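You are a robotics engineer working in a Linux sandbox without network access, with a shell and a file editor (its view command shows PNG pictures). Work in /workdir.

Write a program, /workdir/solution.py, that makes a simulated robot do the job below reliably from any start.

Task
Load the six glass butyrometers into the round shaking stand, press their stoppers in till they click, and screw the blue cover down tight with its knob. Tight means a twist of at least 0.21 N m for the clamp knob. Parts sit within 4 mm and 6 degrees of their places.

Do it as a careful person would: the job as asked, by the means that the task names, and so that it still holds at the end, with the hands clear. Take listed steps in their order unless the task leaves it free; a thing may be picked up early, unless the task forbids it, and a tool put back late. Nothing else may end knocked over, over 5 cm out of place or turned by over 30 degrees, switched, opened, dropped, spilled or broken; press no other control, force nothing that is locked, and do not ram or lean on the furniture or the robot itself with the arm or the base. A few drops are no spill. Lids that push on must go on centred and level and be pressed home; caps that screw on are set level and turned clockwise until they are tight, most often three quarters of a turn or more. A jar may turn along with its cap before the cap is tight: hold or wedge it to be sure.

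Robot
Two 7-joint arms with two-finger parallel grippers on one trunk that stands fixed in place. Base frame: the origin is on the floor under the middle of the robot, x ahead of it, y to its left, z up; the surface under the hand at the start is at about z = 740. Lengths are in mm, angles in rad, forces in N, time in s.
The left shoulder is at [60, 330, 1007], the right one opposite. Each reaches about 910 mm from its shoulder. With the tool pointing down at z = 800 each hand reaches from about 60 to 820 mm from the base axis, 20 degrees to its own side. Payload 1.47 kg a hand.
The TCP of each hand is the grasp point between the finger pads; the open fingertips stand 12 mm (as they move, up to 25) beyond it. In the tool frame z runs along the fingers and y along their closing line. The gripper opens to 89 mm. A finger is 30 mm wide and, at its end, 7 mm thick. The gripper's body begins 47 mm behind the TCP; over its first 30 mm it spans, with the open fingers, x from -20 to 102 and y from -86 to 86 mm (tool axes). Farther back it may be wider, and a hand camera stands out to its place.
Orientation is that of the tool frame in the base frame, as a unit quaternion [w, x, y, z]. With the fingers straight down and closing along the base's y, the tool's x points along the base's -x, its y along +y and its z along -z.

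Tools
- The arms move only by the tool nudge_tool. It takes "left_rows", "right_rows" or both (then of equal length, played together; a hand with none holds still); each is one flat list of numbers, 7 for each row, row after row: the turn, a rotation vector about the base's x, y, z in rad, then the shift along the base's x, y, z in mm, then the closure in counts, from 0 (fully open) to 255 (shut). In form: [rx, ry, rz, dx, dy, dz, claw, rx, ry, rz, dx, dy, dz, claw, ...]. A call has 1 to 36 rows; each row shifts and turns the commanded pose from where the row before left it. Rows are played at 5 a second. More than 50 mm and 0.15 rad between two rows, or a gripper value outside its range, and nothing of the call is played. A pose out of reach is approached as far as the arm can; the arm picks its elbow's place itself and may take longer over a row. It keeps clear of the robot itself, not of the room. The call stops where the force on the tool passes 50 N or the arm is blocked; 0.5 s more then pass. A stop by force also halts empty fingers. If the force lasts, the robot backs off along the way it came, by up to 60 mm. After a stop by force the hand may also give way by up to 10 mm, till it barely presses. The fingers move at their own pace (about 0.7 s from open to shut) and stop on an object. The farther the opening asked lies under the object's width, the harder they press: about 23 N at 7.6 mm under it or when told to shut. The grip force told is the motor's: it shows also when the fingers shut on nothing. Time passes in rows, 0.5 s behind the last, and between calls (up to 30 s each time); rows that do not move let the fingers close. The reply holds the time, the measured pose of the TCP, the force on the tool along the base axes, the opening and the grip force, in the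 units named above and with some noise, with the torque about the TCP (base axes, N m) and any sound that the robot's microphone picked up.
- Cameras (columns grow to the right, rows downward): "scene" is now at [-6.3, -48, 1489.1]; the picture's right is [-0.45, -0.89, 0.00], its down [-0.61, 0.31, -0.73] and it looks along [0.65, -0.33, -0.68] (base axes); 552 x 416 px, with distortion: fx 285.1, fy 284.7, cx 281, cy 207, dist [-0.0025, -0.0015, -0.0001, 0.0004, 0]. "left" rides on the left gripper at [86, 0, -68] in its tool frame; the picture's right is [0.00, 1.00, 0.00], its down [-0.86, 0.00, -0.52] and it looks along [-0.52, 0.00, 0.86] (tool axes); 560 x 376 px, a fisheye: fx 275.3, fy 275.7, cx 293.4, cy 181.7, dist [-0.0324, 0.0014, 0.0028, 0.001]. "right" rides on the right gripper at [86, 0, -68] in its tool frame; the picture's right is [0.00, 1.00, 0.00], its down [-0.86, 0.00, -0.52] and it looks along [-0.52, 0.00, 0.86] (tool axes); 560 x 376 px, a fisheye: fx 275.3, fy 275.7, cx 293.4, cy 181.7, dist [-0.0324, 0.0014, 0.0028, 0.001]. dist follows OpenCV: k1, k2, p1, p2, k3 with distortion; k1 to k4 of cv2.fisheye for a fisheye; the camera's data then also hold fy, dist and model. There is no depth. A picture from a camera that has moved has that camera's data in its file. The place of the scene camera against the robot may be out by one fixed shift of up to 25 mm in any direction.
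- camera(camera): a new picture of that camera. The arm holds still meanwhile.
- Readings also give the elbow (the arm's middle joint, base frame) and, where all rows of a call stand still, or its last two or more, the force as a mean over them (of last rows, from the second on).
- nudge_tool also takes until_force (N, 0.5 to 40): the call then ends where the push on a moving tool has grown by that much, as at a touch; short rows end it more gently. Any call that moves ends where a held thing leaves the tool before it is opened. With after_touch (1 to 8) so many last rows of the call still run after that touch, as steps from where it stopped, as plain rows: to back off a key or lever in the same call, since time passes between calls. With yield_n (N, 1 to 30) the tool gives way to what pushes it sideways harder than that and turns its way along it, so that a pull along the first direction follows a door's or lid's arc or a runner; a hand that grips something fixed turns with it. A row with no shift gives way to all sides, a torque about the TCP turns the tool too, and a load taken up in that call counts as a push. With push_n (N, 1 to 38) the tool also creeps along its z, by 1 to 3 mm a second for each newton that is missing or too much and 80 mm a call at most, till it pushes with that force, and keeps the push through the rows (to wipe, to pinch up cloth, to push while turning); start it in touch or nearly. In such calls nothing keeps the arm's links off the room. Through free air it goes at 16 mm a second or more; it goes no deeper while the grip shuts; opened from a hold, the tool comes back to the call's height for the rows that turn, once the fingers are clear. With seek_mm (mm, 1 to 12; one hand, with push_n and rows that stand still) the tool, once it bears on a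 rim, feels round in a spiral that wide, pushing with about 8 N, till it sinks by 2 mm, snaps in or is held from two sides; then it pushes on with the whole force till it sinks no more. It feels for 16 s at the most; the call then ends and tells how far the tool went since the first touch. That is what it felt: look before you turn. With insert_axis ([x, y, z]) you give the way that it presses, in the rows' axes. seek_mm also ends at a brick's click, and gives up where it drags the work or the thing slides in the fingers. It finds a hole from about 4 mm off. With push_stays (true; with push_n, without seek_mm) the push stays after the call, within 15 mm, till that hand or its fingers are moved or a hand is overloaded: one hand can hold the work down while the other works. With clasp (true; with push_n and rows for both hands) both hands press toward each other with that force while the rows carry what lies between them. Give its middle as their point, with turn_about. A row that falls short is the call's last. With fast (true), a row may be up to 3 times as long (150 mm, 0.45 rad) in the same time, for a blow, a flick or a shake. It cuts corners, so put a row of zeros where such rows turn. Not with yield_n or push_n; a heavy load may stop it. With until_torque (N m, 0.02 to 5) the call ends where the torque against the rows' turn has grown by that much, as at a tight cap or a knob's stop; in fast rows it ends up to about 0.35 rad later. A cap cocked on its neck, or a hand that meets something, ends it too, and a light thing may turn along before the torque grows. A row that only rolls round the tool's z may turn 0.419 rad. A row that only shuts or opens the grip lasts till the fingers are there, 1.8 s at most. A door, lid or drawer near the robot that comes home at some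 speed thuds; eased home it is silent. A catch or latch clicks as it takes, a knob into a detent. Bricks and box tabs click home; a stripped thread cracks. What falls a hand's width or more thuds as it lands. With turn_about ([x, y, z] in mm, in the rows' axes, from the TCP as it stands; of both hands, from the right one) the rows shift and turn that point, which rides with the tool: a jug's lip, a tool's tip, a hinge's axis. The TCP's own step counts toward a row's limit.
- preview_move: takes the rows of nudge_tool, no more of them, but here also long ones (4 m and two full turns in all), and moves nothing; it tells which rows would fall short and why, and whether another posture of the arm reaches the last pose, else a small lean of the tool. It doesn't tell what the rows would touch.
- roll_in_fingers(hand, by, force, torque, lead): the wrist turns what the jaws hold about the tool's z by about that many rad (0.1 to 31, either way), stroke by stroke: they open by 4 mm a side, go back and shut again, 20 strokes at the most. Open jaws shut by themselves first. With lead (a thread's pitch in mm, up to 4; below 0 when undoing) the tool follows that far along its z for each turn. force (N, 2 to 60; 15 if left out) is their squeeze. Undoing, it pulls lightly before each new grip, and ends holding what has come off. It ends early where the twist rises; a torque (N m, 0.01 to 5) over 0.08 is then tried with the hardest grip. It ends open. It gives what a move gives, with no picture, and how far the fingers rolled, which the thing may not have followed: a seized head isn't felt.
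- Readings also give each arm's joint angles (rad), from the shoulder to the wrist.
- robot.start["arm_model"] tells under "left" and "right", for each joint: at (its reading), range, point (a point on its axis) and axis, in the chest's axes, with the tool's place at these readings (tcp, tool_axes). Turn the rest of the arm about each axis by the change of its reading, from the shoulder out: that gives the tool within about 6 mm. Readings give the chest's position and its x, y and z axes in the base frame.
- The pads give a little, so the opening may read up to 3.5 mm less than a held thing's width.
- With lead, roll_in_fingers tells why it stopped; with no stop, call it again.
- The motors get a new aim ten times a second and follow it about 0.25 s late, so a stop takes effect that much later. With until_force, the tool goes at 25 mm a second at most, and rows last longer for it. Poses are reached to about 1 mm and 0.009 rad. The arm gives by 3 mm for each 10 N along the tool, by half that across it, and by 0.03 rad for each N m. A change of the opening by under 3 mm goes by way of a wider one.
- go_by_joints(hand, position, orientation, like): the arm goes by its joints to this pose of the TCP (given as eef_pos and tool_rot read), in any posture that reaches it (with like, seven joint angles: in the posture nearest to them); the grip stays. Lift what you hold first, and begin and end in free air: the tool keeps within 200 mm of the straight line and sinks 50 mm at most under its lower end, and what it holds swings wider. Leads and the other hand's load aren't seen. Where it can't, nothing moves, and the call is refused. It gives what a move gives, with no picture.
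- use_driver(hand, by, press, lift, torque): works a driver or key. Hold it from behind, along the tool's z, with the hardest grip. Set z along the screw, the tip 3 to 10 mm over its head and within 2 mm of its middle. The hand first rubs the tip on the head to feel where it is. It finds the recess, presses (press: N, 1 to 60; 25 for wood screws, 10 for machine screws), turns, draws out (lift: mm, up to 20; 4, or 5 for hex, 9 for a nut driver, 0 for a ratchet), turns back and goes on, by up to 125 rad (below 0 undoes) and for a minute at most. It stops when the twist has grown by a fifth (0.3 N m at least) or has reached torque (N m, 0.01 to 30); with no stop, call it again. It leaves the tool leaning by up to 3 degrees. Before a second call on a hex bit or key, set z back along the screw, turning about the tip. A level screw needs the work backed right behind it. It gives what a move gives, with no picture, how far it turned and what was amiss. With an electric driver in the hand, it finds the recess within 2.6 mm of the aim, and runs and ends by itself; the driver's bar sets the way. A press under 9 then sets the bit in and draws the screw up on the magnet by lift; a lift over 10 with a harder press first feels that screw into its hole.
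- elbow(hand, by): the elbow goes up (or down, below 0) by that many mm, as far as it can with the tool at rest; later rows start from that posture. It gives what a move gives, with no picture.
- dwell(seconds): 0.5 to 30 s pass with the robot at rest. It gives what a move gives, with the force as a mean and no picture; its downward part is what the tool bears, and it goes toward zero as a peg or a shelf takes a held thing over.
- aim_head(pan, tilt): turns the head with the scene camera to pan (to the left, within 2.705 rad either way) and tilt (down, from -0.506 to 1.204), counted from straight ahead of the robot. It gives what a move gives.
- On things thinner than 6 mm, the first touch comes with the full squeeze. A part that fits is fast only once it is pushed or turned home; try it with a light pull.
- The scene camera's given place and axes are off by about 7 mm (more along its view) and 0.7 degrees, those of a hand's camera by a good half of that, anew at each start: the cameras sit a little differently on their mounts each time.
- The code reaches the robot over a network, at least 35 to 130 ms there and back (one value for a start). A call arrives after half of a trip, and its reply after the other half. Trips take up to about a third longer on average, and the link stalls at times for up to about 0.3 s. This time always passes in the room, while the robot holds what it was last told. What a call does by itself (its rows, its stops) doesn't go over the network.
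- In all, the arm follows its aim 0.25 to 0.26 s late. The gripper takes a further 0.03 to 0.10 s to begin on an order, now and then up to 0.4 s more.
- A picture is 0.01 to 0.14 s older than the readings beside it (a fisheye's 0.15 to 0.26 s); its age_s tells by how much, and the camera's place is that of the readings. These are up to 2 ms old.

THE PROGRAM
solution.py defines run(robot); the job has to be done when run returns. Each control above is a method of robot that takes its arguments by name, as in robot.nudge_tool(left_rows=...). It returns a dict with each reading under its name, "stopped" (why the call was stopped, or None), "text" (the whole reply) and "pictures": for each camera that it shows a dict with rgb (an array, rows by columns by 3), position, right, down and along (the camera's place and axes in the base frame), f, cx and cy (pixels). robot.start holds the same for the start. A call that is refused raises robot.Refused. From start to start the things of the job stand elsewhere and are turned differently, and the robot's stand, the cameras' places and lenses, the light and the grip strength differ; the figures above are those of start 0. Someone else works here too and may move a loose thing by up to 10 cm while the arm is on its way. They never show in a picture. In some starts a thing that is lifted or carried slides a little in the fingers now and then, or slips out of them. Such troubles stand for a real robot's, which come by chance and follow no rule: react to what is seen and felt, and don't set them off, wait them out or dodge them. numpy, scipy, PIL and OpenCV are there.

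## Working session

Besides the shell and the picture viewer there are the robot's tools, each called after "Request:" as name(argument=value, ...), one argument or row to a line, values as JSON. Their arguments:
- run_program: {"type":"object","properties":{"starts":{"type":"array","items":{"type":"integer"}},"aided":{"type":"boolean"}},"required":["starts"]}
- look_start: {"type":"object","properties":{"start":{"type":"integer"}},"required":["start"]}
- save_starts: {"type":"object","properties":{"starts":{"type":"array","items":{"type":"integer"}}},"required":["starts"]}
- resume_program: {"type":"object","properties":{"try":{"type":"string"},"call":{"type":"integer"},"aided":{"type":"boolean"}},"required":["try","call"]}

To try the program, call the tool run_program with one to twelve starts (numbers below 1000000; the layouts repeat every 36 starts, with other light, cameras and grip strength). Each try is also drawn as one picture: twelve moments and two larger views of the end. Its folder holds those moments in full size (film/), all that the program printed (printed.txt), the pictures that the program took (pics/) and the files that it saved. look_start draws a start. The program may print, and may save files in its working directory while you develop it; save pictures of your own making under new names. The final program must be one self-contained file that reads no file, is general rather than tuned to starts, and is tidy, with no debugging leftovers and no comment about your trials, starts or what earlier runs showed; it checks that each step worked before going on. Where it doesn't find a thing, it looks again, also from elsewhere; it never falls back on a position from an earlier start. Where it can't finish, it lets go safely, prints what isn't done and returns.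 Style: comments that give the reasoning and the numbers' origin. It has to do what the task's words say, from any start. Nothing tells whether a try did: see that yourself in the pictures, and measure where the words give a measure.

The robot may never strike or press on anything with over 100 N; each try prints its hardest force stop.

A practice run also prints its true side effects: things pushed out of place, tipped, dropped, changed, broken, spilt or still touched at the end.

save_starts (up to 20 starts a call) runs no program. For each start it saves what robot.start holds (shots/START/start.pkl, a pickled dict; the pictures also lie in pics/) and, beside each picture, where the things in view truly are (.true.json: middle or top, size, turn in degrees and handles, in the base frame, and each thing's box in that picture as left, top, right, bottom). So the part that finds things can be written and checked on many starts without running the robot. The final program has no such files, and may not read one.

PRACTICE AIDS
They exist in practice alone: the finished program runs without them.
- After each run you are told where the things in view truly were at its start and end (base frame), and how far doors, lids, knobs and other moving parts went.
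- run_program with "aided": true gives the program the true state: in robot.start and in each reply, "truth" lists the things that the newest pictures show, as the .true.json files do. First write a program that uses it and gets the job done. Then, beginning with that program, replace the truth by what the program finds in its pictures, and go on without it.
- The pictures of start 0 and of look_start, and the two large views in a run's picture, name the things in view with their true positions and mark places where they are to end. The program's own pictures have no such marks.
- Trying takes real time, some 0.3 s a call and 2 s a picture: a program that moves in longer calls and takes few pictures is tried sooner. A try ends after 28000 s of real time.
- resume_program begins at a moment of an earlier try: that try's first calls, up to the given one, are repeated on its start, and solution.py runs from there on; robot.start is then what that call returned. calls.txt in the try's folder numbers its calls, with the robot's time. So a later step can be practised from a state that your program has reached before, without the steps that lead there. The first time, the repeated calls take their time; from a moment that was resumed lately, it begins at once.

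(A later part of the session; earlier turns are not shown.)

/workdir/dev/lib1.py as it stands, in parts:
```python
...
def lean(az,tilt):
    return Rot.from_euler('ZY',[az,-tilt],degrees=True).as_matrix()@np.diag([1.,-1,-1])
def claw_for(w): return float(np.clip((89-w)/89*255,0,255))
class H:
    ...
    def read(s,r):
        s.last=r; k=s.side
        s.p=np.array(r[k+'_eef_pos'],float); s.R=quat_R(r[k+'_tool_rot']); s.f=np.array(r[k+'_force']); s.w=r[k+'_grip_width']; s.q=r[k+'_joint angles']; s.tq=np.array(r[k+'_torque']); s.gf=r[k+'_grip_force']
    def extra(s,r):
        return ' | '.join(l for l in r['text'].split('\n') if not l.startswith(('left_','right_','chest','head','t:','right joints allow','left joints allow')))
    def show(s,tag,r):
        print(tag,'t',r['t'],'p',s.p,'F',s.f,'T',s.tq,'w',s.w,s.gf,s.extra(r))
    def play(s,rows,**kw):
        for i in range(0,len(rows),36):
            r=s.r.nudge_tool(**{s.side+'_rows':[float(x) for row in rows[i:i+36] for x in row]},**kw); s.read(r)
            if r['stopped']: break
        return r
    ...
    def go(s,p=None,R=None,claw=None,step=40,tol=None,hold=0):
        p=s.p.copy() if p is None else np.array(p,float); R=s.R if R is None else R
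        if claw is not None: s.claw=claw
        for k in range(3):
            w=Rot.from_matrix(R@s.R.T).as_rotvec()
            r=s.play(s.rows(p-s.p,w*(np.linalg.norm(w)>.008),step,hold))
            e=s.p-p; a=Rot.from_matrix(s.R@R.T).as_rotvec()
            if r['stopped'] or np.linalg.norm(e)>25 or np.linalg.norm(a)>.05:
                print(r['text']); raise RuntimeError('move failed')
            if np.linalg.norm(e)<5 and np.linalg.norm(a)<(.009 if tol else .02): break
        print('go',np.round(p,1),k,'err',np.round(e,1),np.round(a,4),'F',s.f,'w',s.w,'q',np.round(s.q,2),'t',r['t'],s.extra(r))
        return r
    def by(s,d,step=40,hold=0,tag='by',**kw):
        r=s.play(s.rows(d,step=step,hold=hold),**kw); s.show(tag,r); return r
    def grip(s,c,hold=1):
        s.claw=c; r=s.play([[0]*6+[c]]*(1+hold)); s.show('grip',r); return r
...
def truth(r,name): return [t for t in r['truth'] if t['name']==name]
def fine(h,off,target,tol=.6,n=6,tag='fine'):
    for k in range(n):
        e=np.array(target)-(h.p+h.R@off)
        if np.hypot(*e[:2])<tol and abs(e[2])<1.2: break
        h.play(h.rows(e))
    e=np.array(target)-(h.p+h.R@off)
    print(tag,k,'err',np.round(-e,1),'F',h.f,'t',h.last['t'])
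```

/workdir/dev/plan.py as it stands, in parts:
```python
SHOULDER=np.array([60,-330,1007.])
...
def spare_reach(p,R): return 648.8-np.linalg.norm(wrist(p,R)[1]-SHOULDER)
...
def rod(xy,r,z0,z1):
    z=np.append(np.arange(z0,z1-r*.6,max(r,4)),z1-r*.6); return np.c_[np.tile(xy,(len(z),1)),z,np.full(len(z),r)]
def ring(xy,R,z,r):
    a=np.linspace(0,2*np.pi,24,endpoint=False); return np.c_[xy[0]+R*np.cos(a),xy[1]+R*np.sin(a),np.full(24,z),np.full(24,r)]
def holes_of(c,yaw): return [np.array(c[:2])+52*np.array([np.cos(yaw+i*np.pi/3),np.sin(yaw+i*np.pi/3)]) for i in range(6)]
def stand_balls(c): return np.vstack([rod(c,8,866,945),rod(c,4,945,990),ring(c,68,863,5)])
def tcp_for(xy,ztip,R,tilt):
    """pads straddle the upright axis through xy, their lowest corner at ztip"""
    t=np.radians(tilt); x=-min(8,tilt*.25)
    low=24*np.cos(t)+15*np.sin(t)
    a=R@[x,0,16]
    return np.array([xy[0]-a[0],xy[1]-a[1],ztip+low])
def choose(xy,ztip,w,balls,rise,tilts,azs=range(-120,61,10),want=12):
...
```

View /workdir/v/a.png

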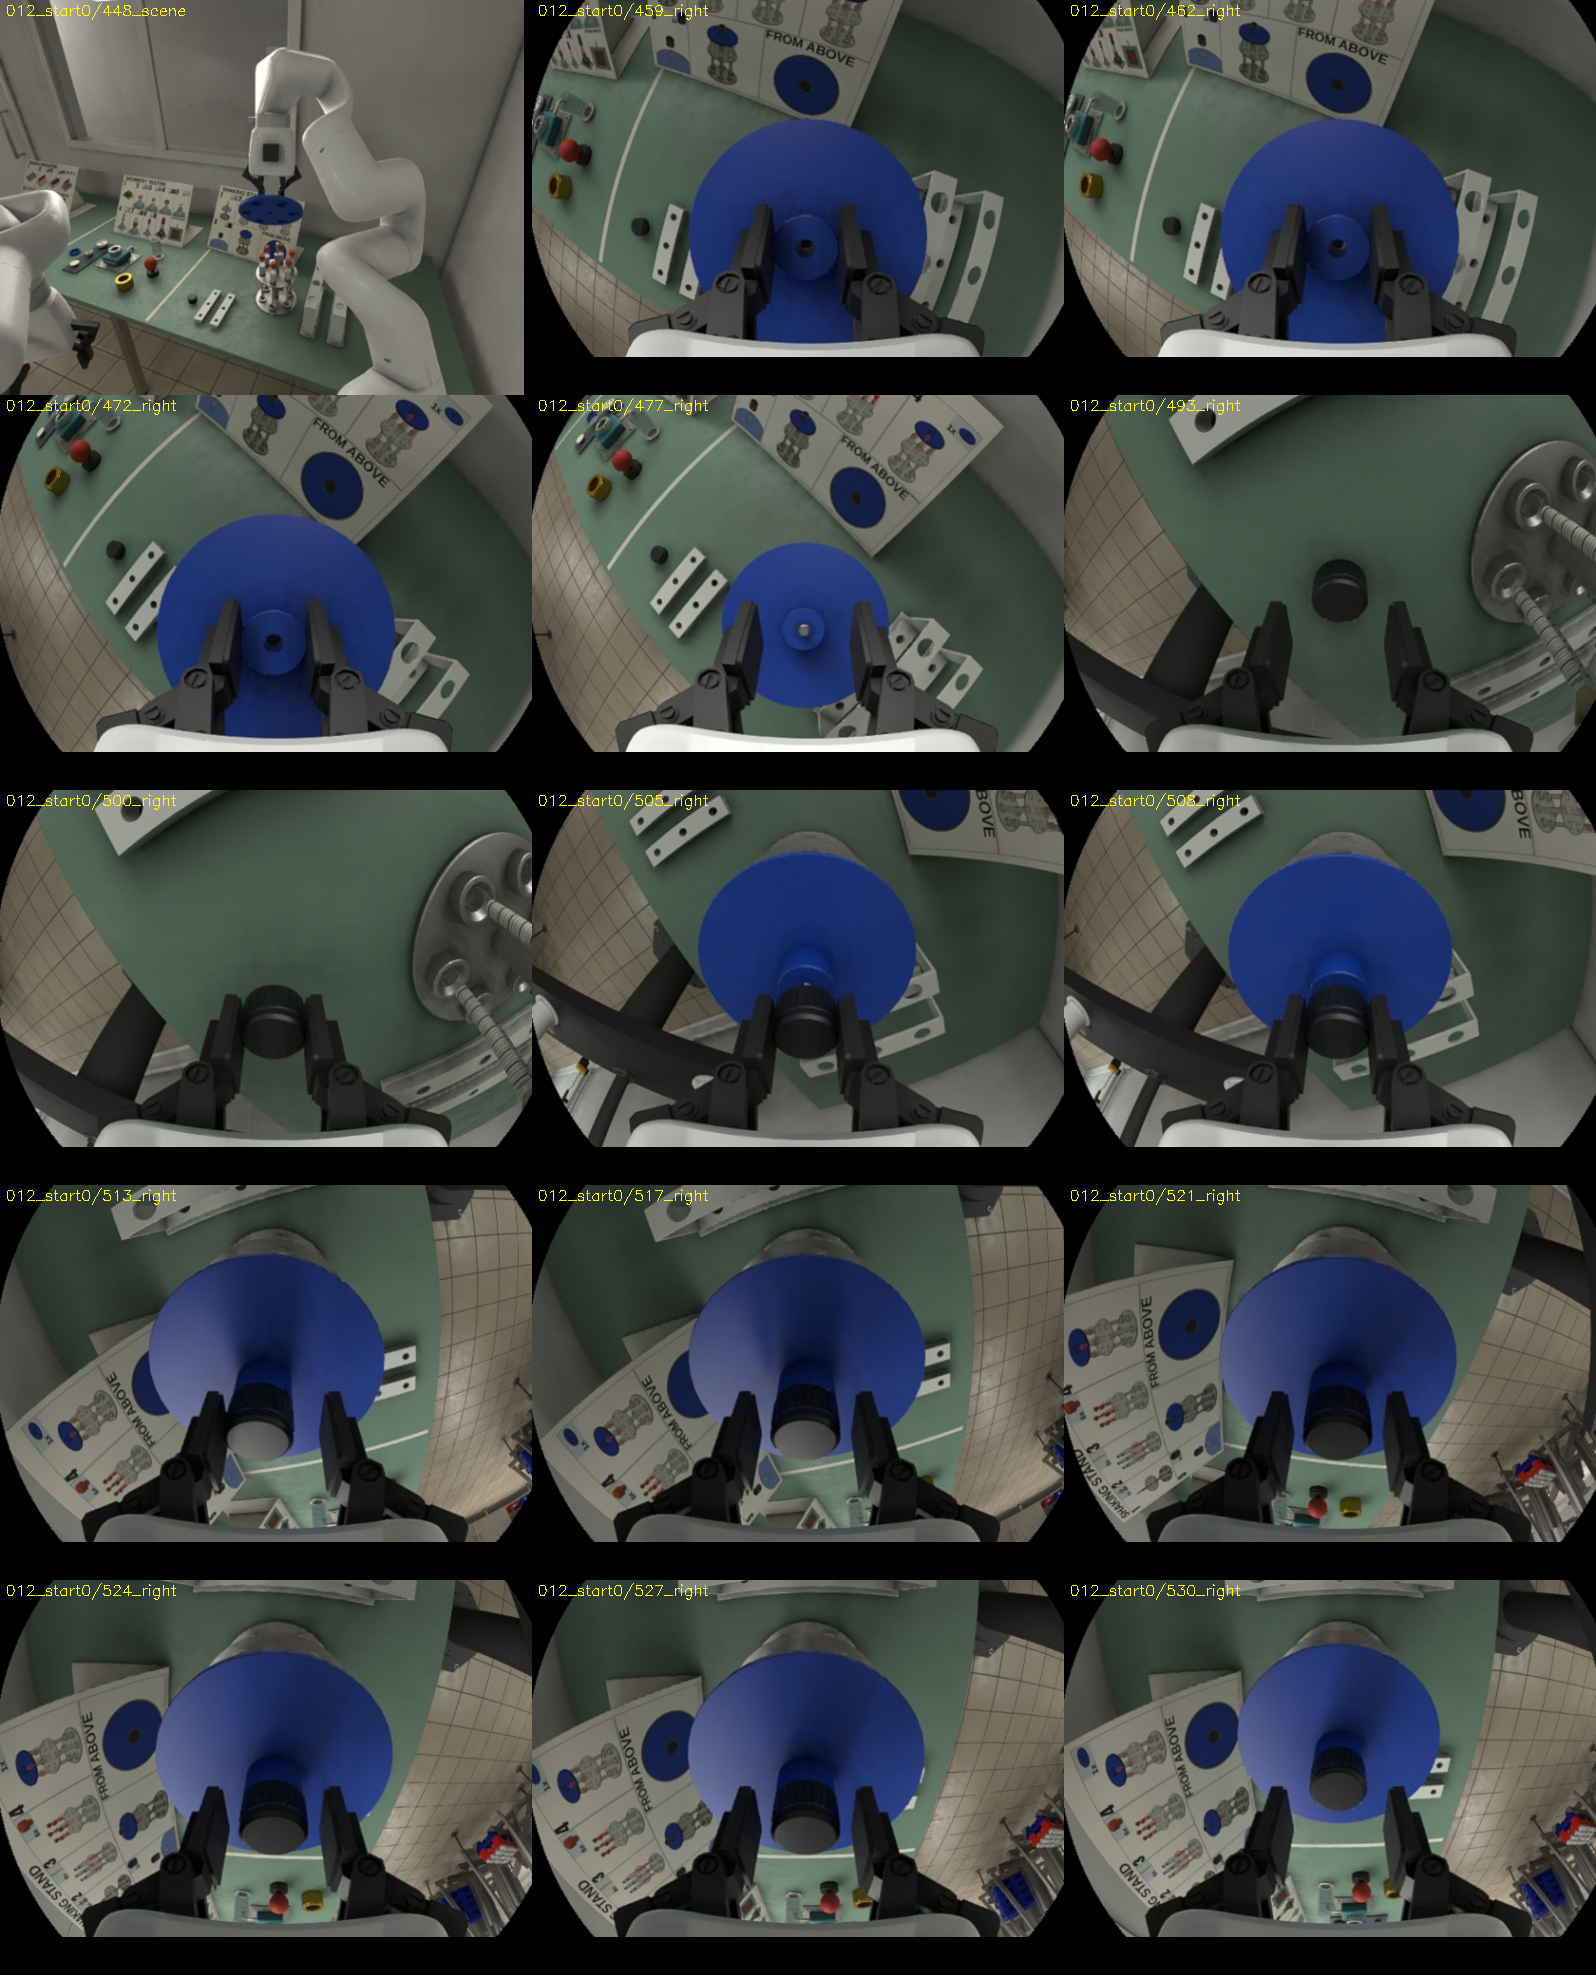

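```bash
cd /workdir; cat > dev/skel.py <<'EOF'
def Rz(d): return Rot.from_euler('z',d,degrees=True).as_matrix()
def within(p,R,m=8):
    p=np.array(p,float); u=(SHOULDER-p)*[1,1,0]; u/=np.linalg.norm(u)
    while spare_reach(p,R)<m: p+=2*u
    return p
def column(p,R,H):
    return [within([p[0],p[1],z],R) for z in np.linspace(p[2],H,int(abs(H-p[2])//45)+2)[1:]] if H>p[2]+3 else []
def path(h,pts,step=40):
    rows=[]; a=h.p
    for b in pts: rows+=h.rows(b-a,step=step); a=b
    if rows:
        r=h.play(rows)
        if r['stopped']: print(r['text']); raise RuntimeError('stopped')
def travel(h,p,R,H=1040,step=46):
    path(h,column(h.p,h.R,H),step)
    down=column(p,R,H)[::-1]+[np.array(p,float)]
    h.go(down[0],R,step=step); path(h,down[1:],step); h.go(p,R,tol=1)
def seg_gap(a,b,obs):
    d=b-a; t=np.clip((obs[:,:2]-a)@d/max(d@d,1e-9),0,1); return (np.linalg.norm(a+t[:,None]*d-obs[:,:2],axis=1)-obs[:,2]).min()
def via(a,b,obs,ok):
    best=None; m=(a+b)/2
    for dx in range(-140,141,10):
        for dy in range(-140,141,10):
            v=m+[dx,dy]
            s=min(seg_gap(a,v,obs),seg_gap(v,b,obs),28)-.02*(np.linalg.norm(v-a)+np.linalg.norm(b-v))
            if (best is None or s>best[0]) and ok(v): best=(s,v)
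    return best[1]
def cam_pose(target,az,tilt,dist,up=10):
    R=lean(az,tilt); a=np.radians(31.2-up); d=R@[-np.sin(a),0,np.cos(a)]
    return np.array(target)-dist*d-R@[86,0,-68],R
class J:
    def __init__(s,robot):
        s.r=robot; s.h=H(robot); s.l=H(robot,'left'); s.log=[]; s.seen={}
    def pic(s,tag,hand=None):
        h=hand or s.h; r=h.pic(); s.T=r['truth']
        s.log.append(dict(tag=tag,p=h.p.copy(),R=h.R.copy(),w=h.w,rp=s.h.p.copy(),rR=s.h.R.copy(),truth=r['truth'],pic={k:v for k,v in r['pictures'][h.side].items()}))
        for n in ('shaking stand','stand cover','clamp knob'):
            t=truth(r,n)
            if t:
                if n in s.seen and np.linalg.norm(np.subtract(t[0]['centre'],s.seen[n]['centre']))>3 and t[0]['foot_top_z'][0]<741 and s.seen[n]['foot_top_z'][0]<741: print('MOVED',tag,n,s.seen[n]['centre'],t[0]['centre'],s.seen[n]['yaw'],t[0]['yaw'])
                s.seen[n]=t[0]
        return r
    def near(s,name,p,r=None):
        T=[t for t in (s.T if r is None else r['truth']) if t['name']==name]
        return min(T,key=lambda t:np.linalg.norm(np.array(t['centre'])[:len(p)]-p)) if T else None
    def inhand(s,tag,name,r=None):
        h=s.h; t=s.near(name,h.p-[0,0,90*(name=='butyrometer')],r)
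        if t: print('  HELD',tag,name,np.round(np.array(t['centre'])-h.p),'tilt',t['tilt'],'yaw',t['yaw'],'w',h.w,'t',h.last['t'],h.extra(h.last)[:80])
        return t
    def stand(s):
        t=s.seen['shaking stand']; c=np.array(t['centre'][:2]); return c,holes_of(c,np.radians(t['yaw']))
    def pick(s,name,xy,ztip,R,t,w,ztop):
        h=s.h
        for k in range(4):
            h.claw=claw_for(w); travel(h,tcp_for(xy,ztip,R,t)+[0,0,45],R)
            s.pic('hover '+name); th=s.near(name,xy); new=np.array(th['centre'][:2])
            if th['tilt']>8: print('TIPPED',th); raise RuntimeError('tipped')
            if np.linalg.norm(new-xy)>8: print('MOVED',name,xy,new); xy=new; continue
            xy=new; p=tcp_for(xy,ztip,R,t); h.go(p+[0,0,22],R); fine(h,np.zeros(3),p+[0,0,22],tol=1); r=h.by([0,0,-22],8); fine(h,np.zeros(3),p,tol=.8)
            r=h.grip(255); s.inhand('grip',name,r); off=h.R.T@(np.r_[xy,ztop]-h.p)
            if h.w>10:
                r=h.by([0,0,25],10,hold=2); s.inhand('lift',name,r)
                if h.w>10: return off
            print('LOST',name); s.pic('lost')
        raise RuntimeError('pick')
    def work(s):
        h,l=s.h,s.l
        l.go([430,250,1080]); h.go([400,-430,1120],lean(-90,0))
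        R=lean(-30,31)
        for p in ([470,-470,1130],[560,-350,1130],[640,-230,1120]): h.go(p,R); s.pic('survey')
        T=[np.array(t['centre'][:2]) for t in s.log[0]['truth'] if t['name']=='butyrometer']
        S=[np.array(t['centre'][:2]) for t in s.log[2]['truth'] if t['name']=='rubber stopper']
        for az,t,d in ((-10,30,260),(45,15,270),(20,50,300),(-55,45,300),(-100,15,270),(-50,5,330)):
            c,Hs=s.stand(); p,R=cam_pose(np.r_[c,866],az,t,d); p[2]=max(p[2],1045); h.go(within(p,R),R); s.pic('calib')
        d=c-np.mean(T,0); d/=np.linalg.norm(d)
        order=sorted(range(6),key=lambda i:-Hs[i]@d); T.sort(key=lambda t:np.linalg.norm(t-c))
        for i,k in enumerate(order):
            c,Hs=s.stand(); o=Hs[k]; full=[Hs[j] for j in order[:i]]
            B=np.vstack([stand_balls(c)]+[rod(e,11,866,936) for e in full])
            _,az,t,rm,g,a=choose(o,916,32,B,140,range(5,31,5),range(-80,61,10)); R=lean(az,t); print('TUBE',i,az,t,round(rm),round(g))
            off=s.pick('butyrometer',T[i],916,R,t,36,936)
            h.go(h.p+[0,0,115],R,step=25); s.pic('held tube'); s.inhand('up','butyrometer')
            if h.w<10: raise RuntimeError('lost')
            c,Hs=s.stand(); o=Hs[k]; z=h.p[2]; d=-(R@off)[:2]
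            obs=np.array([[*c,8]]+[[*e,12] for e in [Hs[j] for j in order[:i]]+T[i+1:]])
            v=via(T[i],o,obs,lambda v:spare_reach(np.r_[v+d,z],R)>8)
            h.go(np.r_[v+d,z],R,step=25); h.go(np.r_[o+d,z],R,step=25,tol=1.); s.pic('over hole'); th=s.inhand('over','butyrometer')
            if h.w<10: raise RuntimeError('lost')
            e=np.array(th['centre'])-(h.p+h.R@off-[0,0,95])
            if np.linalg.norm(e)>2.5: print('SLID',e); off=off+h.R.T@e
            fine(h,off,np.r_[o,1072])
            h.by([0,0,-98],5,until_force=5); fine(h,off,np.r_[o,974])
            h.by([0,0,-30],3,until_force=5); r=h.by([0,0,-14],1,until_force=4); print('top',np.round(h.p+h.R@off-[*o,0],1)); s.inhand('down','butyrometer',r)
            h.grip(claw_for(32)); h.by([0,0,50],25); s.pic('loaded')
        for i in range(6):
            c,Hs=s.stand(); o=Hs[order[i]]; B=np.vstack([stand_balls(c)]+[rod(e,11,866,950) for e in Hs if e is not o])
            _,az,t,rm,g,a=choose(o,938,32,B,60,range(10,31,5),range(-60,41,10)); R=lean(az,t)
            while spare_reach(tcp_for(S[i],761,lean(-10,t),t)+[0,0,45],lean(-10,t))<10: t+=5; R=lean(az,t)
            print('STOPPER',i,az,t)
            off=s.pick('rubber stopper',S[i],761,lean(-10,t),t,34,772)
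            travel(h,np.r_[o,936+26+25]-R@off,R); s.pic('over neck'); th=s.inhand('over','rubber stopper')
            if h.w<10: raise RuntimeError('lost')
            e=np.array(th['centre'])-(h.p+h.R@off-[0,0,13])
            if np.linalg.norm(e)>2: print('SLID',e); off=off+h.R.T@e
            c,Hs=s.stand(); o=Hs[order[i]]
            fine(h,off,np.r_[o,969],tol=1.5); fine(h,off,np.r_[o,964])
            r=h.by([0,0,-24],2,until_force=8)
            if 'snap' not in r['text']:
                print('SEEK from',h.p+h.R@off); r=h.play([[0]*6+[255]]*2,push_n=12,seek_mm=4,insert_axis=[0,0,-1])
            print('top',np.round(h.p+h.R@off-[*o,0],1),'snap' in r['text'])
            h.grip(claw_for(32)); h.by([0,0,40],25)
        p,R=cam_pose(np.r_[c,950],-20,30,210); travel(h,p,R); s.pic('stoppered')
        c,Hs=s.stand(); B=np.vstack([stand_balls(c)]+[rod(e,11,866,950) for e in Hs])
        cv=np.array(s.seen['stand cover']['centre'][:2])
        _,az,t,rm,g,a=choose(cv,751,45,B,250,range(10,56,5),range(-60,61,5)); R=lean(az,t); print('COVER',az,t,rm,g,a)
        off=s.pick('stand cover',cv,751,R,t,48,770); s.pic('held cover')
        R=lean(-25,t); travel(h,[560,-220,1190],R,1060)
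        l.go([420,-40,1070],lean(130,-110)); l.go([480,-130,1080],lean(130,-125)); s.pic('underside',l); th=s.inhand('look','stand cover'); l.go([420,-40,1070],lean(130,-110)); l.go([430,250,1080],lean(180,0))
        R=Rz((s.seen['shaking stand']['yaw']-th['yaw']+30)%60-30)@h.R; c,Hs=s.stand()
        h.go(np.r_[c,1040]-R@off,R,tol=1); s.pic('over stud'); th=s.inhand('over','stand cover')
        e=np.array(th['centre'])-(h.p+h.R@off-[0,0,15])
        if np.linalg.norm(e)>2: print('SLID',e); off=off+h.R.T@e
        fine(h,off,np.r_[c,1023])
        for k in range(6):
            r=h.by([0,0,min(-4,968-(h.p+h.R@off)[2])],2,until_force=8,hold=0); top=h.p+h.R@off; print('TOP',np.round(top-[*c,0],1),h.f)
            if top[2]<982: break
        h.grip(claw_for(46)); h.by([0,0,45],15); s.pic('cover on'); print(s.seen['stand cover'],s.seen['shaking stand']['yaw'])
        B=np.vstack([B,ring(c,68,955,8)]); k=np.array(s.seen['clamp knob']['centre'][:2])
        _,az,t,rm,g,a=choose(k,746,45,B,50,range(10,61,5),range(-60,61,5)); R=lean(az,t); print('KNOB',az,t,rm,g,a)
        off=s.pick('clamp knob',k,746,R,t,48,763); s.pic('held knob')
        R=lean(20,t); q=np.array([560,-260,763.]); travel(h,q-R@off+[0,0,8],R,H=1040); h.by([0,0,-16],1,until_force=3)
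        h.grip(claw_for(48)); h.by([0,0,40],20); R=lean(20,0)
        off=s.pick('clamp knob',q[:2],748,R,0,48,763); s.pic('held knob')
        c,Hs=s.stand(); travel(h,np.r_[c,1020]-R@off,R,1035); s.pic('knob over'); th=s.inhand('over','clamp knob')
        e=np.array(th['centre'])-(h.p+h.R@off-[0,0,11.5])
        if np.linalg.norm(e)>2: print('SLID',e); off=off+h.R.T@e
        fine(h,off,np.r_[c,1016])
        for k in range(3):
            h.by([0,0,-16],1,until_force=7); top=h.p+h.R@off; print('TOP',np.round(top-[*c,0],1),h.f)
            if top[2]<1008: break
        for k in range(3):
            r=s.r.roll_in_fingers(hand='right',by=25,lead=1.25,torque=.30); h.read(r); print('roll',r['t'],h.p,h.extra(r)); s.pic('rolled'); print([(t['centre'],t['yaw']) for t in s.seen.values()])
            if r['stopped']: break
        h.claw=claw_for(48); h.by([0,0,30],15); s.pic('end')
def run(robot):
    j=J(robot)
    try: j.work()
    except Exception:
        import traceback; traceback.print_exc(); j.pic('fail'); robot.camera(camera='scene')
    finally: pickle.dump(j.log,open('log.pkl','wb'))
    print('.'*3000)
EOF
cat dev/lib1.py dev/plan.py dev/skel.py | sed "s/        print('go',/        0 and print('go',/;s/^    print(tag,k,'err'/    0 and print(tag,k,'err'/;s/^        print(tag,'t',r\['t'\]/        'heard' in r['text'] and print(tag,'t',r['t']/" | sed "s/print('.'\*3000)/pass/" > solution.py; python -c "import solution"
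```

```text
(no output)
```

Request:
run_program(
  starts=[1,2,3],
  aided=true,
)

```text
start 1: the program ran to its end; ended at 415 s after 342 calls; force stops 0; side effects: fat cover is still touched; picture: runs/013_start1/film.png
truly, at the start (base frame, mm): shaking stand middle [664.0, -402.0, 865.0], turned -121.0 degrees; butyrometer middle [502.0, -446.0, 841.0], turned -135.0 degrees; butyrometer middle [442.0, -506.0, 841.0], turned -135.0 degrees; butyrometer middle [555.0, -499.0, 841.0], turned -135.0 degrees; butyrometer middle [495.0, -559.0, 841.0], turned -135.0 degrees; butyrometer middle [608.0, -552.0, 841.0], turned -135.0 degrees; butyrometer middle [548.0, -612.0, 841.0], turned -135.0 degrees; stand cover middle [838.0, -294.0, 755.0], turned -146.0 degrees; rubber stopper middle [646.0, -172.0, 759.0], turned -135.0 degrees; rubber stopper middle [688.0, -130.0, 759.0], turned -135.0 degrees; rubber stopper middle [682.0, -209.0, 759.0], turned -135.0 degrees; rubber stopper middle [725.0, -166.0, 759.0], turned -135.0 degrees; rubber stopper middle [719.0, -246.0, 759.0], turned -135.0 degrees; rubber stopper middle [762.0, -203.0, 759.0], turned -135.0 degrees; clamp knob middle [818.0, -116.0, 751.0], turned -129.0 degrees
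truly, at the end (base frame, mm): shaking stand middle [664.0, -402.0, 865.0], turned -121.0 degrees; butyrometer middle [639.0, -356.0, 841.0], turned -135.0 degrees; butyrometer middle [637.0, -446.0, 841.0], turned -135.0 degrees; butyrometer middle [691.0, -357.0, 841.0], turned -135.0 degrees; butyrometer middle [689.0, -448.0, 841.0], turned -134.0 degrees; butyrometer middle [716.0, -403.0, 841.0], turned -135.0 degrees; butyrometer middle [612.0, -400.0, 841.0], turned -135.0 degrees; stand cover middle [566.0, -223.0, 1166.0], turned -131.0 degrees; rubber stopper middle [691.0, -357.0, 937.0], turned 175.0 degrees; rubber stopper middle [716.0, -403.0, 937.0], turned -124.0 degrees; rubber stopper middle [639.0, -356.0, 937.0], turned -125.0 degrees; rubber stopper middle [689.0, -448.0, 937.0], turned -155.0 degrees; rubber stopper middle [612.0, -401.0, 937.0], turned -155.0 degrees; rubber stopper middle [637.0, -446.0, 937.0], turned -124.0 degrees; clamp knob middle [818.0, -116.0, 751.0], turned -129.0 degrees
9.4 25.3 heard: snap | stopped in row 11 (right hand): the force on the tool changed by as much as was asked; the commanded pose now lies on the row's line, as far along as the tool got
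top [  0.6  -0.5 949.8] True
STOPPER 5 0 10
  HELD grip rubber stopper [  0.   0. -28.] tilt 4 yaw -134.0 w 20.3 t 372.4 
  HELD lift rubber stopper [ -0.  -0. -28.] tilt 4 yaw -134.0 w 20.3 t 374.0 
  HELD over rubber stopper [  0.  -0. -28.] tilt 4 yaw -124.0 w 20.3 t 381.6 
by t 386.0 p [ 637.5 -446.2  964.5] F [0.  0.4 0.1] T [ 0.05 -0.04  0.03] w 19.7 24.9 heard: snap | stopped in row 12 (right hand): the force on the tool changed by as much as was asked; the commanded pose now lies on the row's line, as far along as the tool got
top [  0.5  -0.5 948.7] True
COVER -40 50 49.20152084483527 55.36962968938878 56.45980912508608
  HELD grip stand cover [  5.  -5. -23.] tilt 0 yaw -146.0 w 30.3 t 402.3 
  HELD lift stand cover [  6.  -4. -23.] tilt 0 yaw -146.0 w 30.3 t 403.8 
t: 414.2
left_eef_pos: [419.8, -23.3, 1070.5]
left_tool_rot: [0.713, 0.234, 0.571, -0.333]
left_force: [0.2, -1.2, -1.0]
left_torque: [0.0, -0.01, 0.0]
left_grip_width: 89.0
left_grip_force: 0.1
left_joint angles: [0.782, 0.358, -0.051, 2.623, -0.082, -1.653, -3.061]
left_elbow: [168.1, 230.3, 1262.9]
left hand out of reach, approached as far as the arm can: row 15 (row 15: joint 6, 7 at its end (1 is at the shoulder); short by 17.0 mm and 0.122 rad)
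right_eef_pos: [560.2, -219.5, 1189.1]
right_tool_rot: [0.094, 0.885, -0.196, 0.412]
right_force: [0.4, -0.6, -1.2]
right_torque: [0.01, 0.02, 0.01]
right_grip_width: 30.3
right_grip_force: 24.9
right_joint angles: [-1.21, -1.089, 1.011, 2.03, 0.759, 0.923, 0.143]
right_elbow: [17.9, -82.0, 1167.3]
left joints allow a turn about the tool's z of: [0.0, -6.283]
chest position: [0.0, -0.2, 1007.1]
chest axes: [[1.0, -0.0001, 0.0], [0.0001, 1.0, 0.0], [0.0, 0.0, 1.0]]
head pan, tilt: [-0.468, 0.757]
Traceback (most recent call last):
  File "solution.py", line 238, in run
    try: j.work()
         ~~~~~~^^
  File "solution.py", line 209, in work
    l.go([420,-40,1070],lean(130,-110)); l.go([480,-130,1080],lean(130,-125)); s.pic('underside',l); th=s.inhand('look','stand cover'); l.go([420,-40,1070],lean(130,-110)); l.go([430,250,1080],lean(180,0))
    ~~~~^^^^^^^^^^^^^^^^^^^^^^^^^^^^^^^
  File "solution.py", line 35, in go
    print(r['text']); raise RuntimeError('move failed')
                      ^^^^^^^^^^^^^^^^^^^^^^^^^^^^^^^^^
RuntimeError: move failed

start 2: the program ran to its end; ended at 437 s after 368 calls; force stops 0; side effects: fat cover is still touched; picture: runs/013_start2/film.png
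truly, at the start (base frame, mm): shaking stand middle [662.0, -412.0, 865.0], turned -162.0 degrees; butyrometer middle [502.0, -446.0, 841.0], turned -135.0 degrees; butyrometer middle [442.0, -506.0, 841.0], turned -135.0 degrees; butyrometer middle [555.0, -499.0, 841.0], turned -135.0 degrees; butyrometer middle [495.0, -559.0, 841.0], turned -135.0 degrees; butyrometer middle [608.0, -552.0, 841.0], turned -135.0 degrees; butyrometer middle [548.0, -612.0, 841.0], turned -135.0 degrees; stand cover middle [891.0, -294.0, 755.0], turned -132.0 degrees; rubber stopper middle [646.0, -172.0, 759.0], turned -135.0 degrees; rubber stopper middle [688.0, -130.0, 759.0], turned -135.0 degrees; rubber stopper middle [682.0, -209.0, 759.0], turned -135.0 degrees; rubber stopper middle [725.0, -166.0, 759.0], turned -135.0 degrees; rubber stopper middle [719.0, -246.0, 759.0], turned -135.0 degrees; rubber stopper middle [762.0, -203.0, 759.0], turned -135.0 degrees; clamp knob middle [772.0, -104.0, 751.0], turned -114.0 degrees
truly, at the end (base frame, mm): shaking stand middle [662.0, -412.0, 865.0], turned -162.0 degrees; butyrometer middle [700.0, -447.0, 841.0], turned -139.0 degrees; butyrometer middle [612.0, -428.0, 841.0], turned -133.0 degrees; butyrometer middle [711.0, -396.0, 841.0], turned -135.0 degrees; butyrometer middle [623.0, -377.0, 841.0], turned -135.0 degrees; butyrometer middle [673.0, -361.0, 841.0], turned -135.0 degrees; butyrometer middle [651.0, -462.0, 841.0], turned -137.0 degrees; stand cover middle [566.0, -223.0, 1168.0], turned -126.0 degrees; rubber stopper middle [711.0, -396.0, 937.0], turned -145.0 degrees; rubber stopper middle [673.0, -361.0, 937.0], turned -164.0 degrees; rubber stopper middle [700.0, -447.0, 937.0], turned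 -165.0 degrees; rubber stopper middle [623.0, -377.0, 937.0], turned -145.0 degrees; rubber stopper middle [651.0, -462.0, 937.0], turned -105.0 degrees; rubber stopper middle [612.0, -428.0, 937.0], turned -164.0 degrees; clamp knob middle [772.0, -104.0, 751.0], turned -114.0 degrees
heard: snap | stopped in row 12 (right hand): the force on the tool changed by as much as was asked; the commanded pose now lies on the row's line, as far along as the tool got
top [  0.2   0.3 950.1] True
STOPPER 5 -40 10
  HELD grip rubber stopper [ -0.  -0. -27.] tilt 3 yaw -134.0 w 19.6 t 393.4 
  HELD lift rubber stopper [ -1.  -0. -27.] tilt 3 yaw -134.0 w 19.6 t 395.0 
  HELD over rubber stopper [ -1.   0. -26.] tilt 3 yaw -165.0 w 19.6 t 401.0 
by t 406.4 p [ 612.7 -428.9  963.6] F [ 0.1  0.  -0.2] T [ 0.06 -0.04  0.01] w 19.4 25.8 heard: snap | stopped in row 12 (right hand): the force on the tool changed by as much as was asked; the commanded pose now lies on the row's line, as far along as the tool got
top [ -0.3  -0.9 949. ] True
COVER -30 55 32.434812618875526 85.91963487833802 29.039032581863722
  HELD grip stand cover [  7.  -4. -22.] tilt 0 yaw -132.0 w 31.2 t 422.0 
  HELD lift stand cover [  6.  -4. -22.] tilt 0 yaw -132.0 w 31.2 t 423.6 
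t: 435.5
left_eef_pos: [421.1, -23.9, 1070.8]
left_tool_rot: [0.714, 0.234, 0.57, -0.332]
left_force: [-0.5, -0.5, -0.5]
left_torque: [-0.02, -0.01, 0.0]
left_grip_width: 88.8
left_grip_force: 0.0
left_joint angles: [0.785, 0.36, -0.056, 2.616, -0.086, -1.649, -3.061]
left_elbow: [168.1, 224.4, 1264.8]
left hand out of reach, approached as far as the arm can: row 15 (row 15: joint 6, 7 at its end (1 is at the shoulder); short by 16.0 mm and 0.122 rad)
right_eef_pos: [559.1, -219.9, 1190.5]
right_tool_rot: [0.097, 0.866, -0.192, 0.451]
right_force: [0.7, -0.4, -1.6]
right_torque: [0.02, -0.05, -0.01]
right_grip_width: 31.2
right_grip_force: 25.8
right_joint angles: [-1.168, -1.121, 1.018, 2.101, 0.777, 0.808, 0.15]
right_elbow: [1.9, -81.4, 1158.3]
left joints allow a turn about the tool's z of: [0.0, -6.283]
chest position: [0.1, 0.0, 1007.1]
chest axes: [[1.0, -0.0001, 0.0], [0.0001, 1.0, 0.0], [0.0, 0.0, 1.0]]
head pan, tilt: [-0.436, 0.756]
Traceback (most recent call last):
  File "solution.py", line 238, in run
    try: j.work()
         ~~~~~~^^
  File "solution.py", line 209, in work
    l.go([420,-40,1070],lean(130,-110)); l.go([480,-130,1080],lean(130,-125)); s.pic('underside',l); th=s.inhand('look','stand cover'); l.go([420,-40,1070],lean(130,-110)); l.go([430,250,1080],lean(180,0))
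    ~~~~^^^^^^^^^^^^^^^^^^^^^^^^^^^^^^^
  File "solution.py", line 35, in go
    print(r['text']); raise RuntimeError('move failed')
                      ^^^^^^^^^^^^^^^^^^^^^^^^^^^^^^^^^
RuntimeError: move failed

start 3: the program ran to its end; ended at 486 s after 375 calls; force stops 0; side effects: fat cover is still touched; picture: runs/013_start3/film.png
truly, at the start (base frame, mm): shaking stand middle [675.0, -410.0, 865.0], turned -128.0 degrees; butyrometer middle [502.0, -446.0, 841.0], turned -135.0 degrees; butyrometer middle [442.0, -506.0, 841.0], turned -135.0 degrees; butyrometer middle [555.0, -499.0, 841.0], turned -135.0 degrees; butyrometer middle [495.0, -559.0, 841.0], turned -135.0 degrees; butyrometer middle [608.0, -552.0, 841.0], turned -135.0 degrees; butyrometer middle [548.0, -612.0, 841.0], turned -135.0 degrees; stand cover middle [856.0, -282.0, 755.0], turned -158.0 degrees; rubber stopper middle [646.0, -172.0, 759.0], turned -135.0 degrees; rubber stopper middle [688.0, -130.0, 759.0], turned -135.0 degrees; rubber stopper middle [682.0, -209.0, 759.0], turned -135.0 degrees; rubber stopper middle [725.0, -166.0, 759.0], turned -135.0 degrees; rubber stopper middle [719.0, -246.0, 759.0], turned -135.0 degrees; rubber stopper middle [762.0, -203.0, 759.0], turned -135.0 degrees; clamp knob middle [820.0, -113.0, 751.0], turned -148.0 degrees
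truly, at the end (base frame, mm): shaking stand middle [675.0, -410.0, 865.0], turned -128.0 degrees; butyrometer middle [656.0, -362.0, 841.0], turned -135.0 degrees; butyrometer middle [642.0, -451.0, 841.0], turned -135.0 degrees; butyrometer middle [706.0, -369.0, 841.0], turned -135.0 degrees; butyrometer middle [694.0, -458.0, 841.0], turned -135.0 degrees; butyrometer middle [726.0, -417.0, 841.0], turned -135.0 degrees; stand cover middle [568.0, -223.0, 1167.0], turned -146.0 degrees; rubber stopper middle [706.0, -369.0, 937.0], turned -104.0 degrees; rubber stopper middle [726.0, -417.0, 937.0], turned -135.0 degrees; rubber stopper middle [656.0, -362.0, 937.0], turned -135.0 degrees; rubber stopper middle [694.0, -458.0, 937.0], turned -155.0 degrees; rubber stopper middle [623.0, -403.0, 937.0], turned -155.0 degrees; rubber stopper middle [642.0, -451.0, 937.0], turned -135.0 degrees; clamp knob middle [820.0, -113.0, 751.0], turned -148.0 degrees
snap | stopped in row 11 (right hand): the force on the tool changed by as much as was asked; the commanded pose now lies on the row's line, as far along as the tool got
top [  0.6  -0.6 949.9] True
STOPPER 5 -10 10
  HELD grip rubber stopper [  1.  -0. -28.] tilt 0 yaw -135.0 w 19.5 t 435.7 
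  HELD lift rubber stopper [  1.  -0. -27.] tilt 0 yaw -135.0 w 19.5 t 437.4 
  HELD over rubber stopper [  0.  -0. -27.] tilt 0 yaw -135.0 w 19.5 t 445.6 
by t 451.2 p [ 643.4 -449.8  964.6] F [-0.4 -0.8  1.2] T [0.02 0.   0.04] w 19.5 22.2 heard: snap | stopped in row 11 (right hand): the force on the tool changed by as much as was asked; the commanded pose now lies on the row's line, as far along as the tool got
top [  1.4   0.9 949.6] True
COVER -35 50 41.088371632703456 68.61026886036801 59.8632625092944
  HELD grip stand cover [  7.  -5. -23.] tilt 0 yaw -158.0 w 31.2 t 471.4 
  HELD lift stand cover [  6.  -5. -23.] tilt 0 yaw -158.0 w 31.2 t 473.1 
t: 484.1
left_eef_pos: [422.0, -22.8, 1071.1]
left_tool_rot: [0.714, 0.234, 0.569, -0.333]
left_force: [-0.1, 0.3, -0.1]
left_torque: [-0.02, -0.01, -0.06]
left_grip_width: 88.8
left_grip_force: 0.0
left_joint angles: [0.773, 0.361, -0.051, 2.616, -0.093, -1.655, -3.061]
left_elbow: [171.4, 225.9, 1261.3]
left hand out of reach, approached as far as the arm can: row 15 (row 15: joint 6, 7 at its end (1 is at the shoulder); short by 17.0 mm and 0.122 rad)
right_eef_pos: [560.3, -219.7, 1189.9]
right_tool_rot: [0.093, 0.883, -0.195, 0.416]
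right_force: [0.7, -0.4, -1.7]
right_torque: [0.01, 0.01, 0.04]
right_grip_width: 30.9
right_grip_force: 21.6
right_joint angles: [-0.862, -0.693, 0.958, 2.08, 0.112, 0.721, 0.581]
right_elbow: [-13.2, -175.0, 1252.1]
left joints allow a turn about the tool's z of: [0.0, -6.283]
chest position: [0.1, -0.1, 1007.1]
chest axes: [[1.0, -0.0001, -0.0001], [0.0001, 1.0, 0.0], [0.0001, 0.0, 1.0]]
head pan, tilt: [-0.461, 0.752]
Traceback (most recent call last):
  File "solution.py", line 238, in run
    try: j.work()
         ~~~~~~^^
  File "solution.py", line 209, in work
    l.go([420,-40,1070],lean(130,-110)); l.go([480,-130,1080],lean(130,-125)); s.pic('underside',l); th=s.inhand('look','stand cover'); l.go([420,-40,1070],lean(130,-110)); l.go([430,250,1080],lean(180,0))
    ~~~~^^^^^^^^^^^^^^^^^^^^^^^^^^^^^^^
  File "solution.py", line 35, in go
    print(r['text']); raise RuntimeError('move failed')
                      ^^^^^^^^^^^^^^^^^^^^^^^^^^^^^^^^^
RuntimeError: move failed
```

```bash
cd /workdir; for s in 1 2 3; do echo == $s; grep -E "MOVED|SLID|LOST|TIPPED|SEEK|thud" runs/013_start$s/printed.txt | cut -c1-200; grep -E "HELD" runs/013_start$s/printed.txt | awk '{print}' | sed 's/  HELD //;s/butyrometer/B/;s/rubber stopper/S/;s/ yaw.*w / w/;s/ t [0-9.]* //' | tr -s ' ' | paste -sd'|' | cut -c1-2600; done; grep -E "^top|TUBE" runs/013_start1/printed.txt | head -12 | paste -sd'|'; ls -la runs/013_start1
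```

```text
== 1
grip B [ -0. 0. -100.] tilt 0 w18.1|lift B [ 0. -0. -101.] tilt 0 w18.1|up B [ -0. 0. -100.] tilt 0 w18.1|over B [ -0. 0. -101.] tilt 0 w18.1|down B [ 0. 1. -100.] tilt 0 w12 (right hand): the force on the tool changed by as much as was |grip B [ 0. -0. -101.] tilt 0 w17.7|lift B [ -0. -0. -101.] tilt 0 w17.7|up B [ 0. -0. -101.] tilt 0 w17.7|over B [ 0. 0. -101.] tilt 0 w17.7|down B [ 0. 0. -101.] tilt 0 w13 (right hand): the force on the tool changed by as much as was |grip B [ 0. 0. -100.] tilt 0 w18.0|lift B [ 0. 0. -101.] tilt 0 w18.0|up B [ 0. 1. -101.] tilt 0 w18.0|over B [ 0. 0. -101.] tilt 0 w18.0|down B [ 0. 1. -100.] tilt 0 w12 (right hand): the force on the tool changed by as much as was |grip B [ -0. 0. -102.] tilt 0 w17.2|lift B [ 0. 0. -101.] tilt 0 w17.2|up B [ 0. 1. -101.] tilt 0 w17.2|over B [ -0. 1. -102.] tilt 0 w17.2|down B [ -1. 1. -102.] tilt 0 w13 (right hand): the force on the tool changed by as much as was |grip B [ 0. -1. -101.] tilt 0 w17.7|lift B [ 0. -0. -101.] tilt 0 w17.7|up B [ 0. -1. -101.] tilt 0 w17.7|over B [ -1. -0. -101.] tilt 0 w17.7|down B [ 0. -1. -101.] tilt 0 w11 (right hand): the force on the tool changed by as much as was |grip B [ 0. -0. -101.] tilt 0 w18.1|lift B [ 0. 0. -100.] tilt 0 w18.1|up B [ 1. 0. -100.] tilt 0 w18.1|over B [ 1. 0. -100.] tilt 0 w18.1|down B [ 0. -0. -101.] tilt 0 w12 (right hand): the force on the tool changed by as much as was |grip S [ 1. -0. -29.] tilt 0 w19.4|lift S [ 1. -0. -28.] tilt 0 w19.4|over S [ 1. -1. -28.] tilt 0 w19.4|grip S [ 1. -0. -29.] tilt 0 w19.5|lift S [ 0. -1. -29.] tilt 0 w19.5|over S [ 0. 0. -29.] tilt 0 w19.5|grip S [ 0. -0. -29.] tilt 0 w19.6|lift S [ 1. -0. -28.] tilt 0 w19.6|over S [ 1. -0. -28.] tilt 0 w19.6|grip S [ 0. 0. -27.] tilt 1 w19.4|lift S [ 1.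 -0. -28.] tilt 1 w19.4|over S [ -0. -0. -27.] tilt 1 w19.4|grip S [ 1. -0. -28.] tilt 0 w19.4|lift S [ 0. 0. -27.] tilt 0 w19.4|over S [ 0. -0. -28.] tilt 0 w19.4|grip S [ 0. 0. -28.] tilt 4 w20.3|lift S [ -0. -0. -28.] tilt 4 w20.3|over S [ 0. -0. -28.] tilt 4 w20.3|grip stand cover [ 5. -5. -23.] tilt 0 w30.3|lift stand cover [ 6. -4. -23.] tilt 0 w30.3
== 2
SLID [ 0.7  0.6 -2.9]
grip B [ -1. 0. -102.] tilt 0 w17.7|lift B [ -1. -0. -102.] tilt 0 w17.7|up B [ 0. 0. -102.] tilt 0 w17.7|over B [ -0. 0. -102.] tilt 0 w17.7|down B [ -1. 0. -102.] tilt 0 w12 (right hand): the force on the tool changed by as much as was |grip B [ -0. -0. -101.] tilt 0 w18.0|lift B [ -1. 0. -100.] tilt 0 w18.0|up B [ -1. 0. -101.] tilt 0 w18.0|over B [ 0. 1. -101.] tilt 0 w18.0|down B [ -0. 0. -101.] tilt 0 w12 (right hand): the force on the tool changed by as much as was |grip B [ -0. -0. -101.] tilt 0 w17.8|lift B [ -1. -0. -101.] tilt 0 w17.8|up B [ 0. -0. -101.] tilt 0 w17.6|over B [ 0. -1. -101.] tilt 0 w17.6|down B [ 0. -0. -101.] tilt 0 w13 (right hand): the force on the tool changed by as much as was |grip B [ 0. -0. -101.] tilt 0 w17.5|lift B [ -0. -0. -101.] tilt 0 w17.5|up B [ -0. 0. -101.] tilt 0 w17.5|over B [ -0. -0. -102.] tilt 0 w17.5|down B [ -0. 0. -101.] tilt 0 w11 (right hand): the force on the tool changed by as much as was |grip B [ 1. -0. -101.] tilt 0 w17.7|lift B [ 1. -0. -100.] tilt 0 w17.7|up B [ 0. -0. -101.] tilt 0 w17.7|over B [ 1. 0. -104.] tilt 0 w16.4|down B [ 1. 1. -104.] tilt 1 w12 (right hand): the force on the tool changed by as much as was |grip B [ 0. -0. -101.] tilt 0 w17.8|lift B [ 0. 0. -101.] tilt 0 w17.8|up B [ 0. -0. -101.] tilt 0 w17.8|over B [ 1. 1. -101.] tilt 1 w17.8|down B [ 0. 0. -101.] tilt 1 w12 (right hand): the force on the tool changed by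 as much as was |grip S [ 1. 0. -29.] tilt 0 w19.3|lift S [ 1. 0. -28.] tilt 0 w19.3|over S [ 1. -0. -28.] tilt 0 w19.3|grip S [ 1. 0. -28.] tilt 1 w19.6|lift S [ 0. 0. -27.] tilt 1 w19.6|over S [ 1. -0. -27.] tilt 1 w19.6|grip S [ -0. -0. -28.] tilt 0 w19.7|lift S [ 1. -0. -28.] tilt 0 w19.7|over S [ 1. 0. -28.] tilt 0 w19.7|grip S [ 0. 0. -27.] tilt 0 w19.5|lift S [ 0. 0. -28.] tilt 0 w19.5|over S [ -0. -0. -28.] tilt 0 w19.5|grip S [ 1. -0. -28.] tilt 0 w19.4|lift S [ 2. -0. -29.] tilt 0 w19.4|over S [ 1. 0. -29.] tilt 0 w19.4|grip S [ -0. -0. -27.] tilt 3 w19.6|lift S [ -1. -0. -27.] tilt 3 w19.6|over S [ -1. 0. -26.] tilt 3 w19.6|grip stand cover [ 7. -4. -22.] tilt 0 w31.2|lift stand cover [ 6. -4. -22.] tilt 0 w31.2
== 3
grip B [ 0. -0. -103.] tilt 0 w17.3|lift B [ 0. 0. -103.] tilt 0 w17.3|up B [ 0. 0. -103.] tilt 0 w17.3|over B [ 1. 0. -103.] tilt 0 w17.3|down B [ -0. -0. -103.] tilt 0 w13 (right hand): the force on the tool changed by as much as was |grip B [ 0. 1. -102.] tilt 0 w17.8|lift B [ -0. 0. -102.] tilt 0 w17.8|up B [ -0. 0. -102.] tilt 0 w17.8|over B [ 0. 0. -102.] tilt 0 w17.8|down B [ 0. 0. -102.] tilt 0 w12 (right hand): the force on the tool changed by as much as was |grip B [ 1. -0. -101.] tilt 0 w17.7|lift B [ 1. -0. -101.] tilt 0 w17.7|up B [ 1. 0. -101.] tilt 0 w17.7|over B [ 2. -0. -101.] tilt 0 w17.7|down B [ 1. 0. -101.] tilt 0 w12 (right hand): the force on the tool changed by as much as was |grip B [ 1. 1. -103.] tilt 0 w18.0|lift B [ 1. 1. -102.] tilt 0 w18.0|up B [ 1. 1. -103.] tilt 0 w18.0|over B [ 1. 1. -103.] tilt 0 w18.0|down B [ 1. 1. -103.] tilt 0 w13 (right hand): the force on the tool changed by as much as was |grip B [ 0. 1. -102.] tilt 0 w17.3|lift B [ 0. 1. -102.] tilt 0 w17.3|up B [ 1. 1. -102.] tilt 0 w17.3|over B [ 0. 0. -102.]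 tilt 0 w17.3|down B [ 0. 0. -102.] tilt 0 w10 (right hand): the force on the tool changed by as much as was |grip B [ 1. 0. -101.] tilt 0 w17.8|lift B [ 0. 0. -101.] tilt 0 w17.8|up B [ 1. 0. -101.] tilt 0 w17.8|over B [ 0. 0. -102.] tilt 0 w17.8|down B [ 0. -0. -102.] tilt 0 w13 (right hand): the force on the tool changed by as much as was |grip S [ 1. -0. -29.] tilt 0 w19.6|lift S [ 0. -0. -28.] tilt 0 w19.6|over S [ 1. 0. -30.] tilt 0 w19.6|grip S [ 0. 0. -28.] tilt 0 w19.7|lift S [ 1. 0. -28.] tilt 0 w19.7|over S [ 1. -0. -28.] tilt 0 w19.7|grip S [ 0. -0. -28.] tilt 0 w19.6|lift S [ 1. 0. -28.] tilt 0 w19.6|over S [ 0. -1. -28.] tilt 0 w19.6|grip S [ -0. 0. -28.] tilt 1 w19.6|lift S [ 0. 0. -28.] tilt 1 w19.6|over S [ 0. 0. -28.] tilt 1 w19.6|grip S [ 0. 0. -29.] tilt 1 w19.8|lift S [ -0. 0. -28.] tilt 0 w19.8|over S [ 0. 0. -29.] tilt 1 w19.8|grip S [ 1. -0. -28.] tilt 0 w19.5|lift S [ 1. -0. -27.] tilt 0 w19.5|over S [ 0. -0. -27.] tilt 0 w19.5|grip stand cover [ 7. -5. -23.] tilt 0 w31.2|lift stand cover [ 6. -5. -23.] tilt 0 w31.2
TUBE 0 40 10 40 14|top [ -0.3  -0.2 936. ]|TUBE 1 -10 10 27 14|top [  0.   -0.5 935.8]|TUBE 2 -10 10 95 13|top [  0.3   0.  935.9]|TUBE 3 -60 10 28 13|top [  0.4  -0.8 935.9]|TUBE 4 -60 10 97 13|top [ -0.2  -0.3 936.2]|TUBE 5 0 10 87 13|top [ -0.4  -0.1 935.9]
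total 31740
drwxr-xr-x  4 agent agent     4096 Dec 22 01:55 .
drwxr-xr-x 15 agent agent     4096 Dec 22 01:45 ..
-rw-r--r--  1 agent agent     7230 Jan  1  1970 calls.txt
drwxr-xr-x  2 agent agent     4096 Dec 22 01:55 film
-rw-r--r--  1 agent agent  1344428 Jan  1  1970 film.png
-rw-r--r--  1 agent agent 31104452 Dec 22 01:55 log.pkl
drwxr-xr-x  2 agent agent     4096 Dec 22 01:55 pics
-rw-r--r--  1 agent agent     8060 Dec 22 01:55 printed.txt
-rw-r--r--  1 agent agent    15075 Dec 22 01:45 solution.py
```

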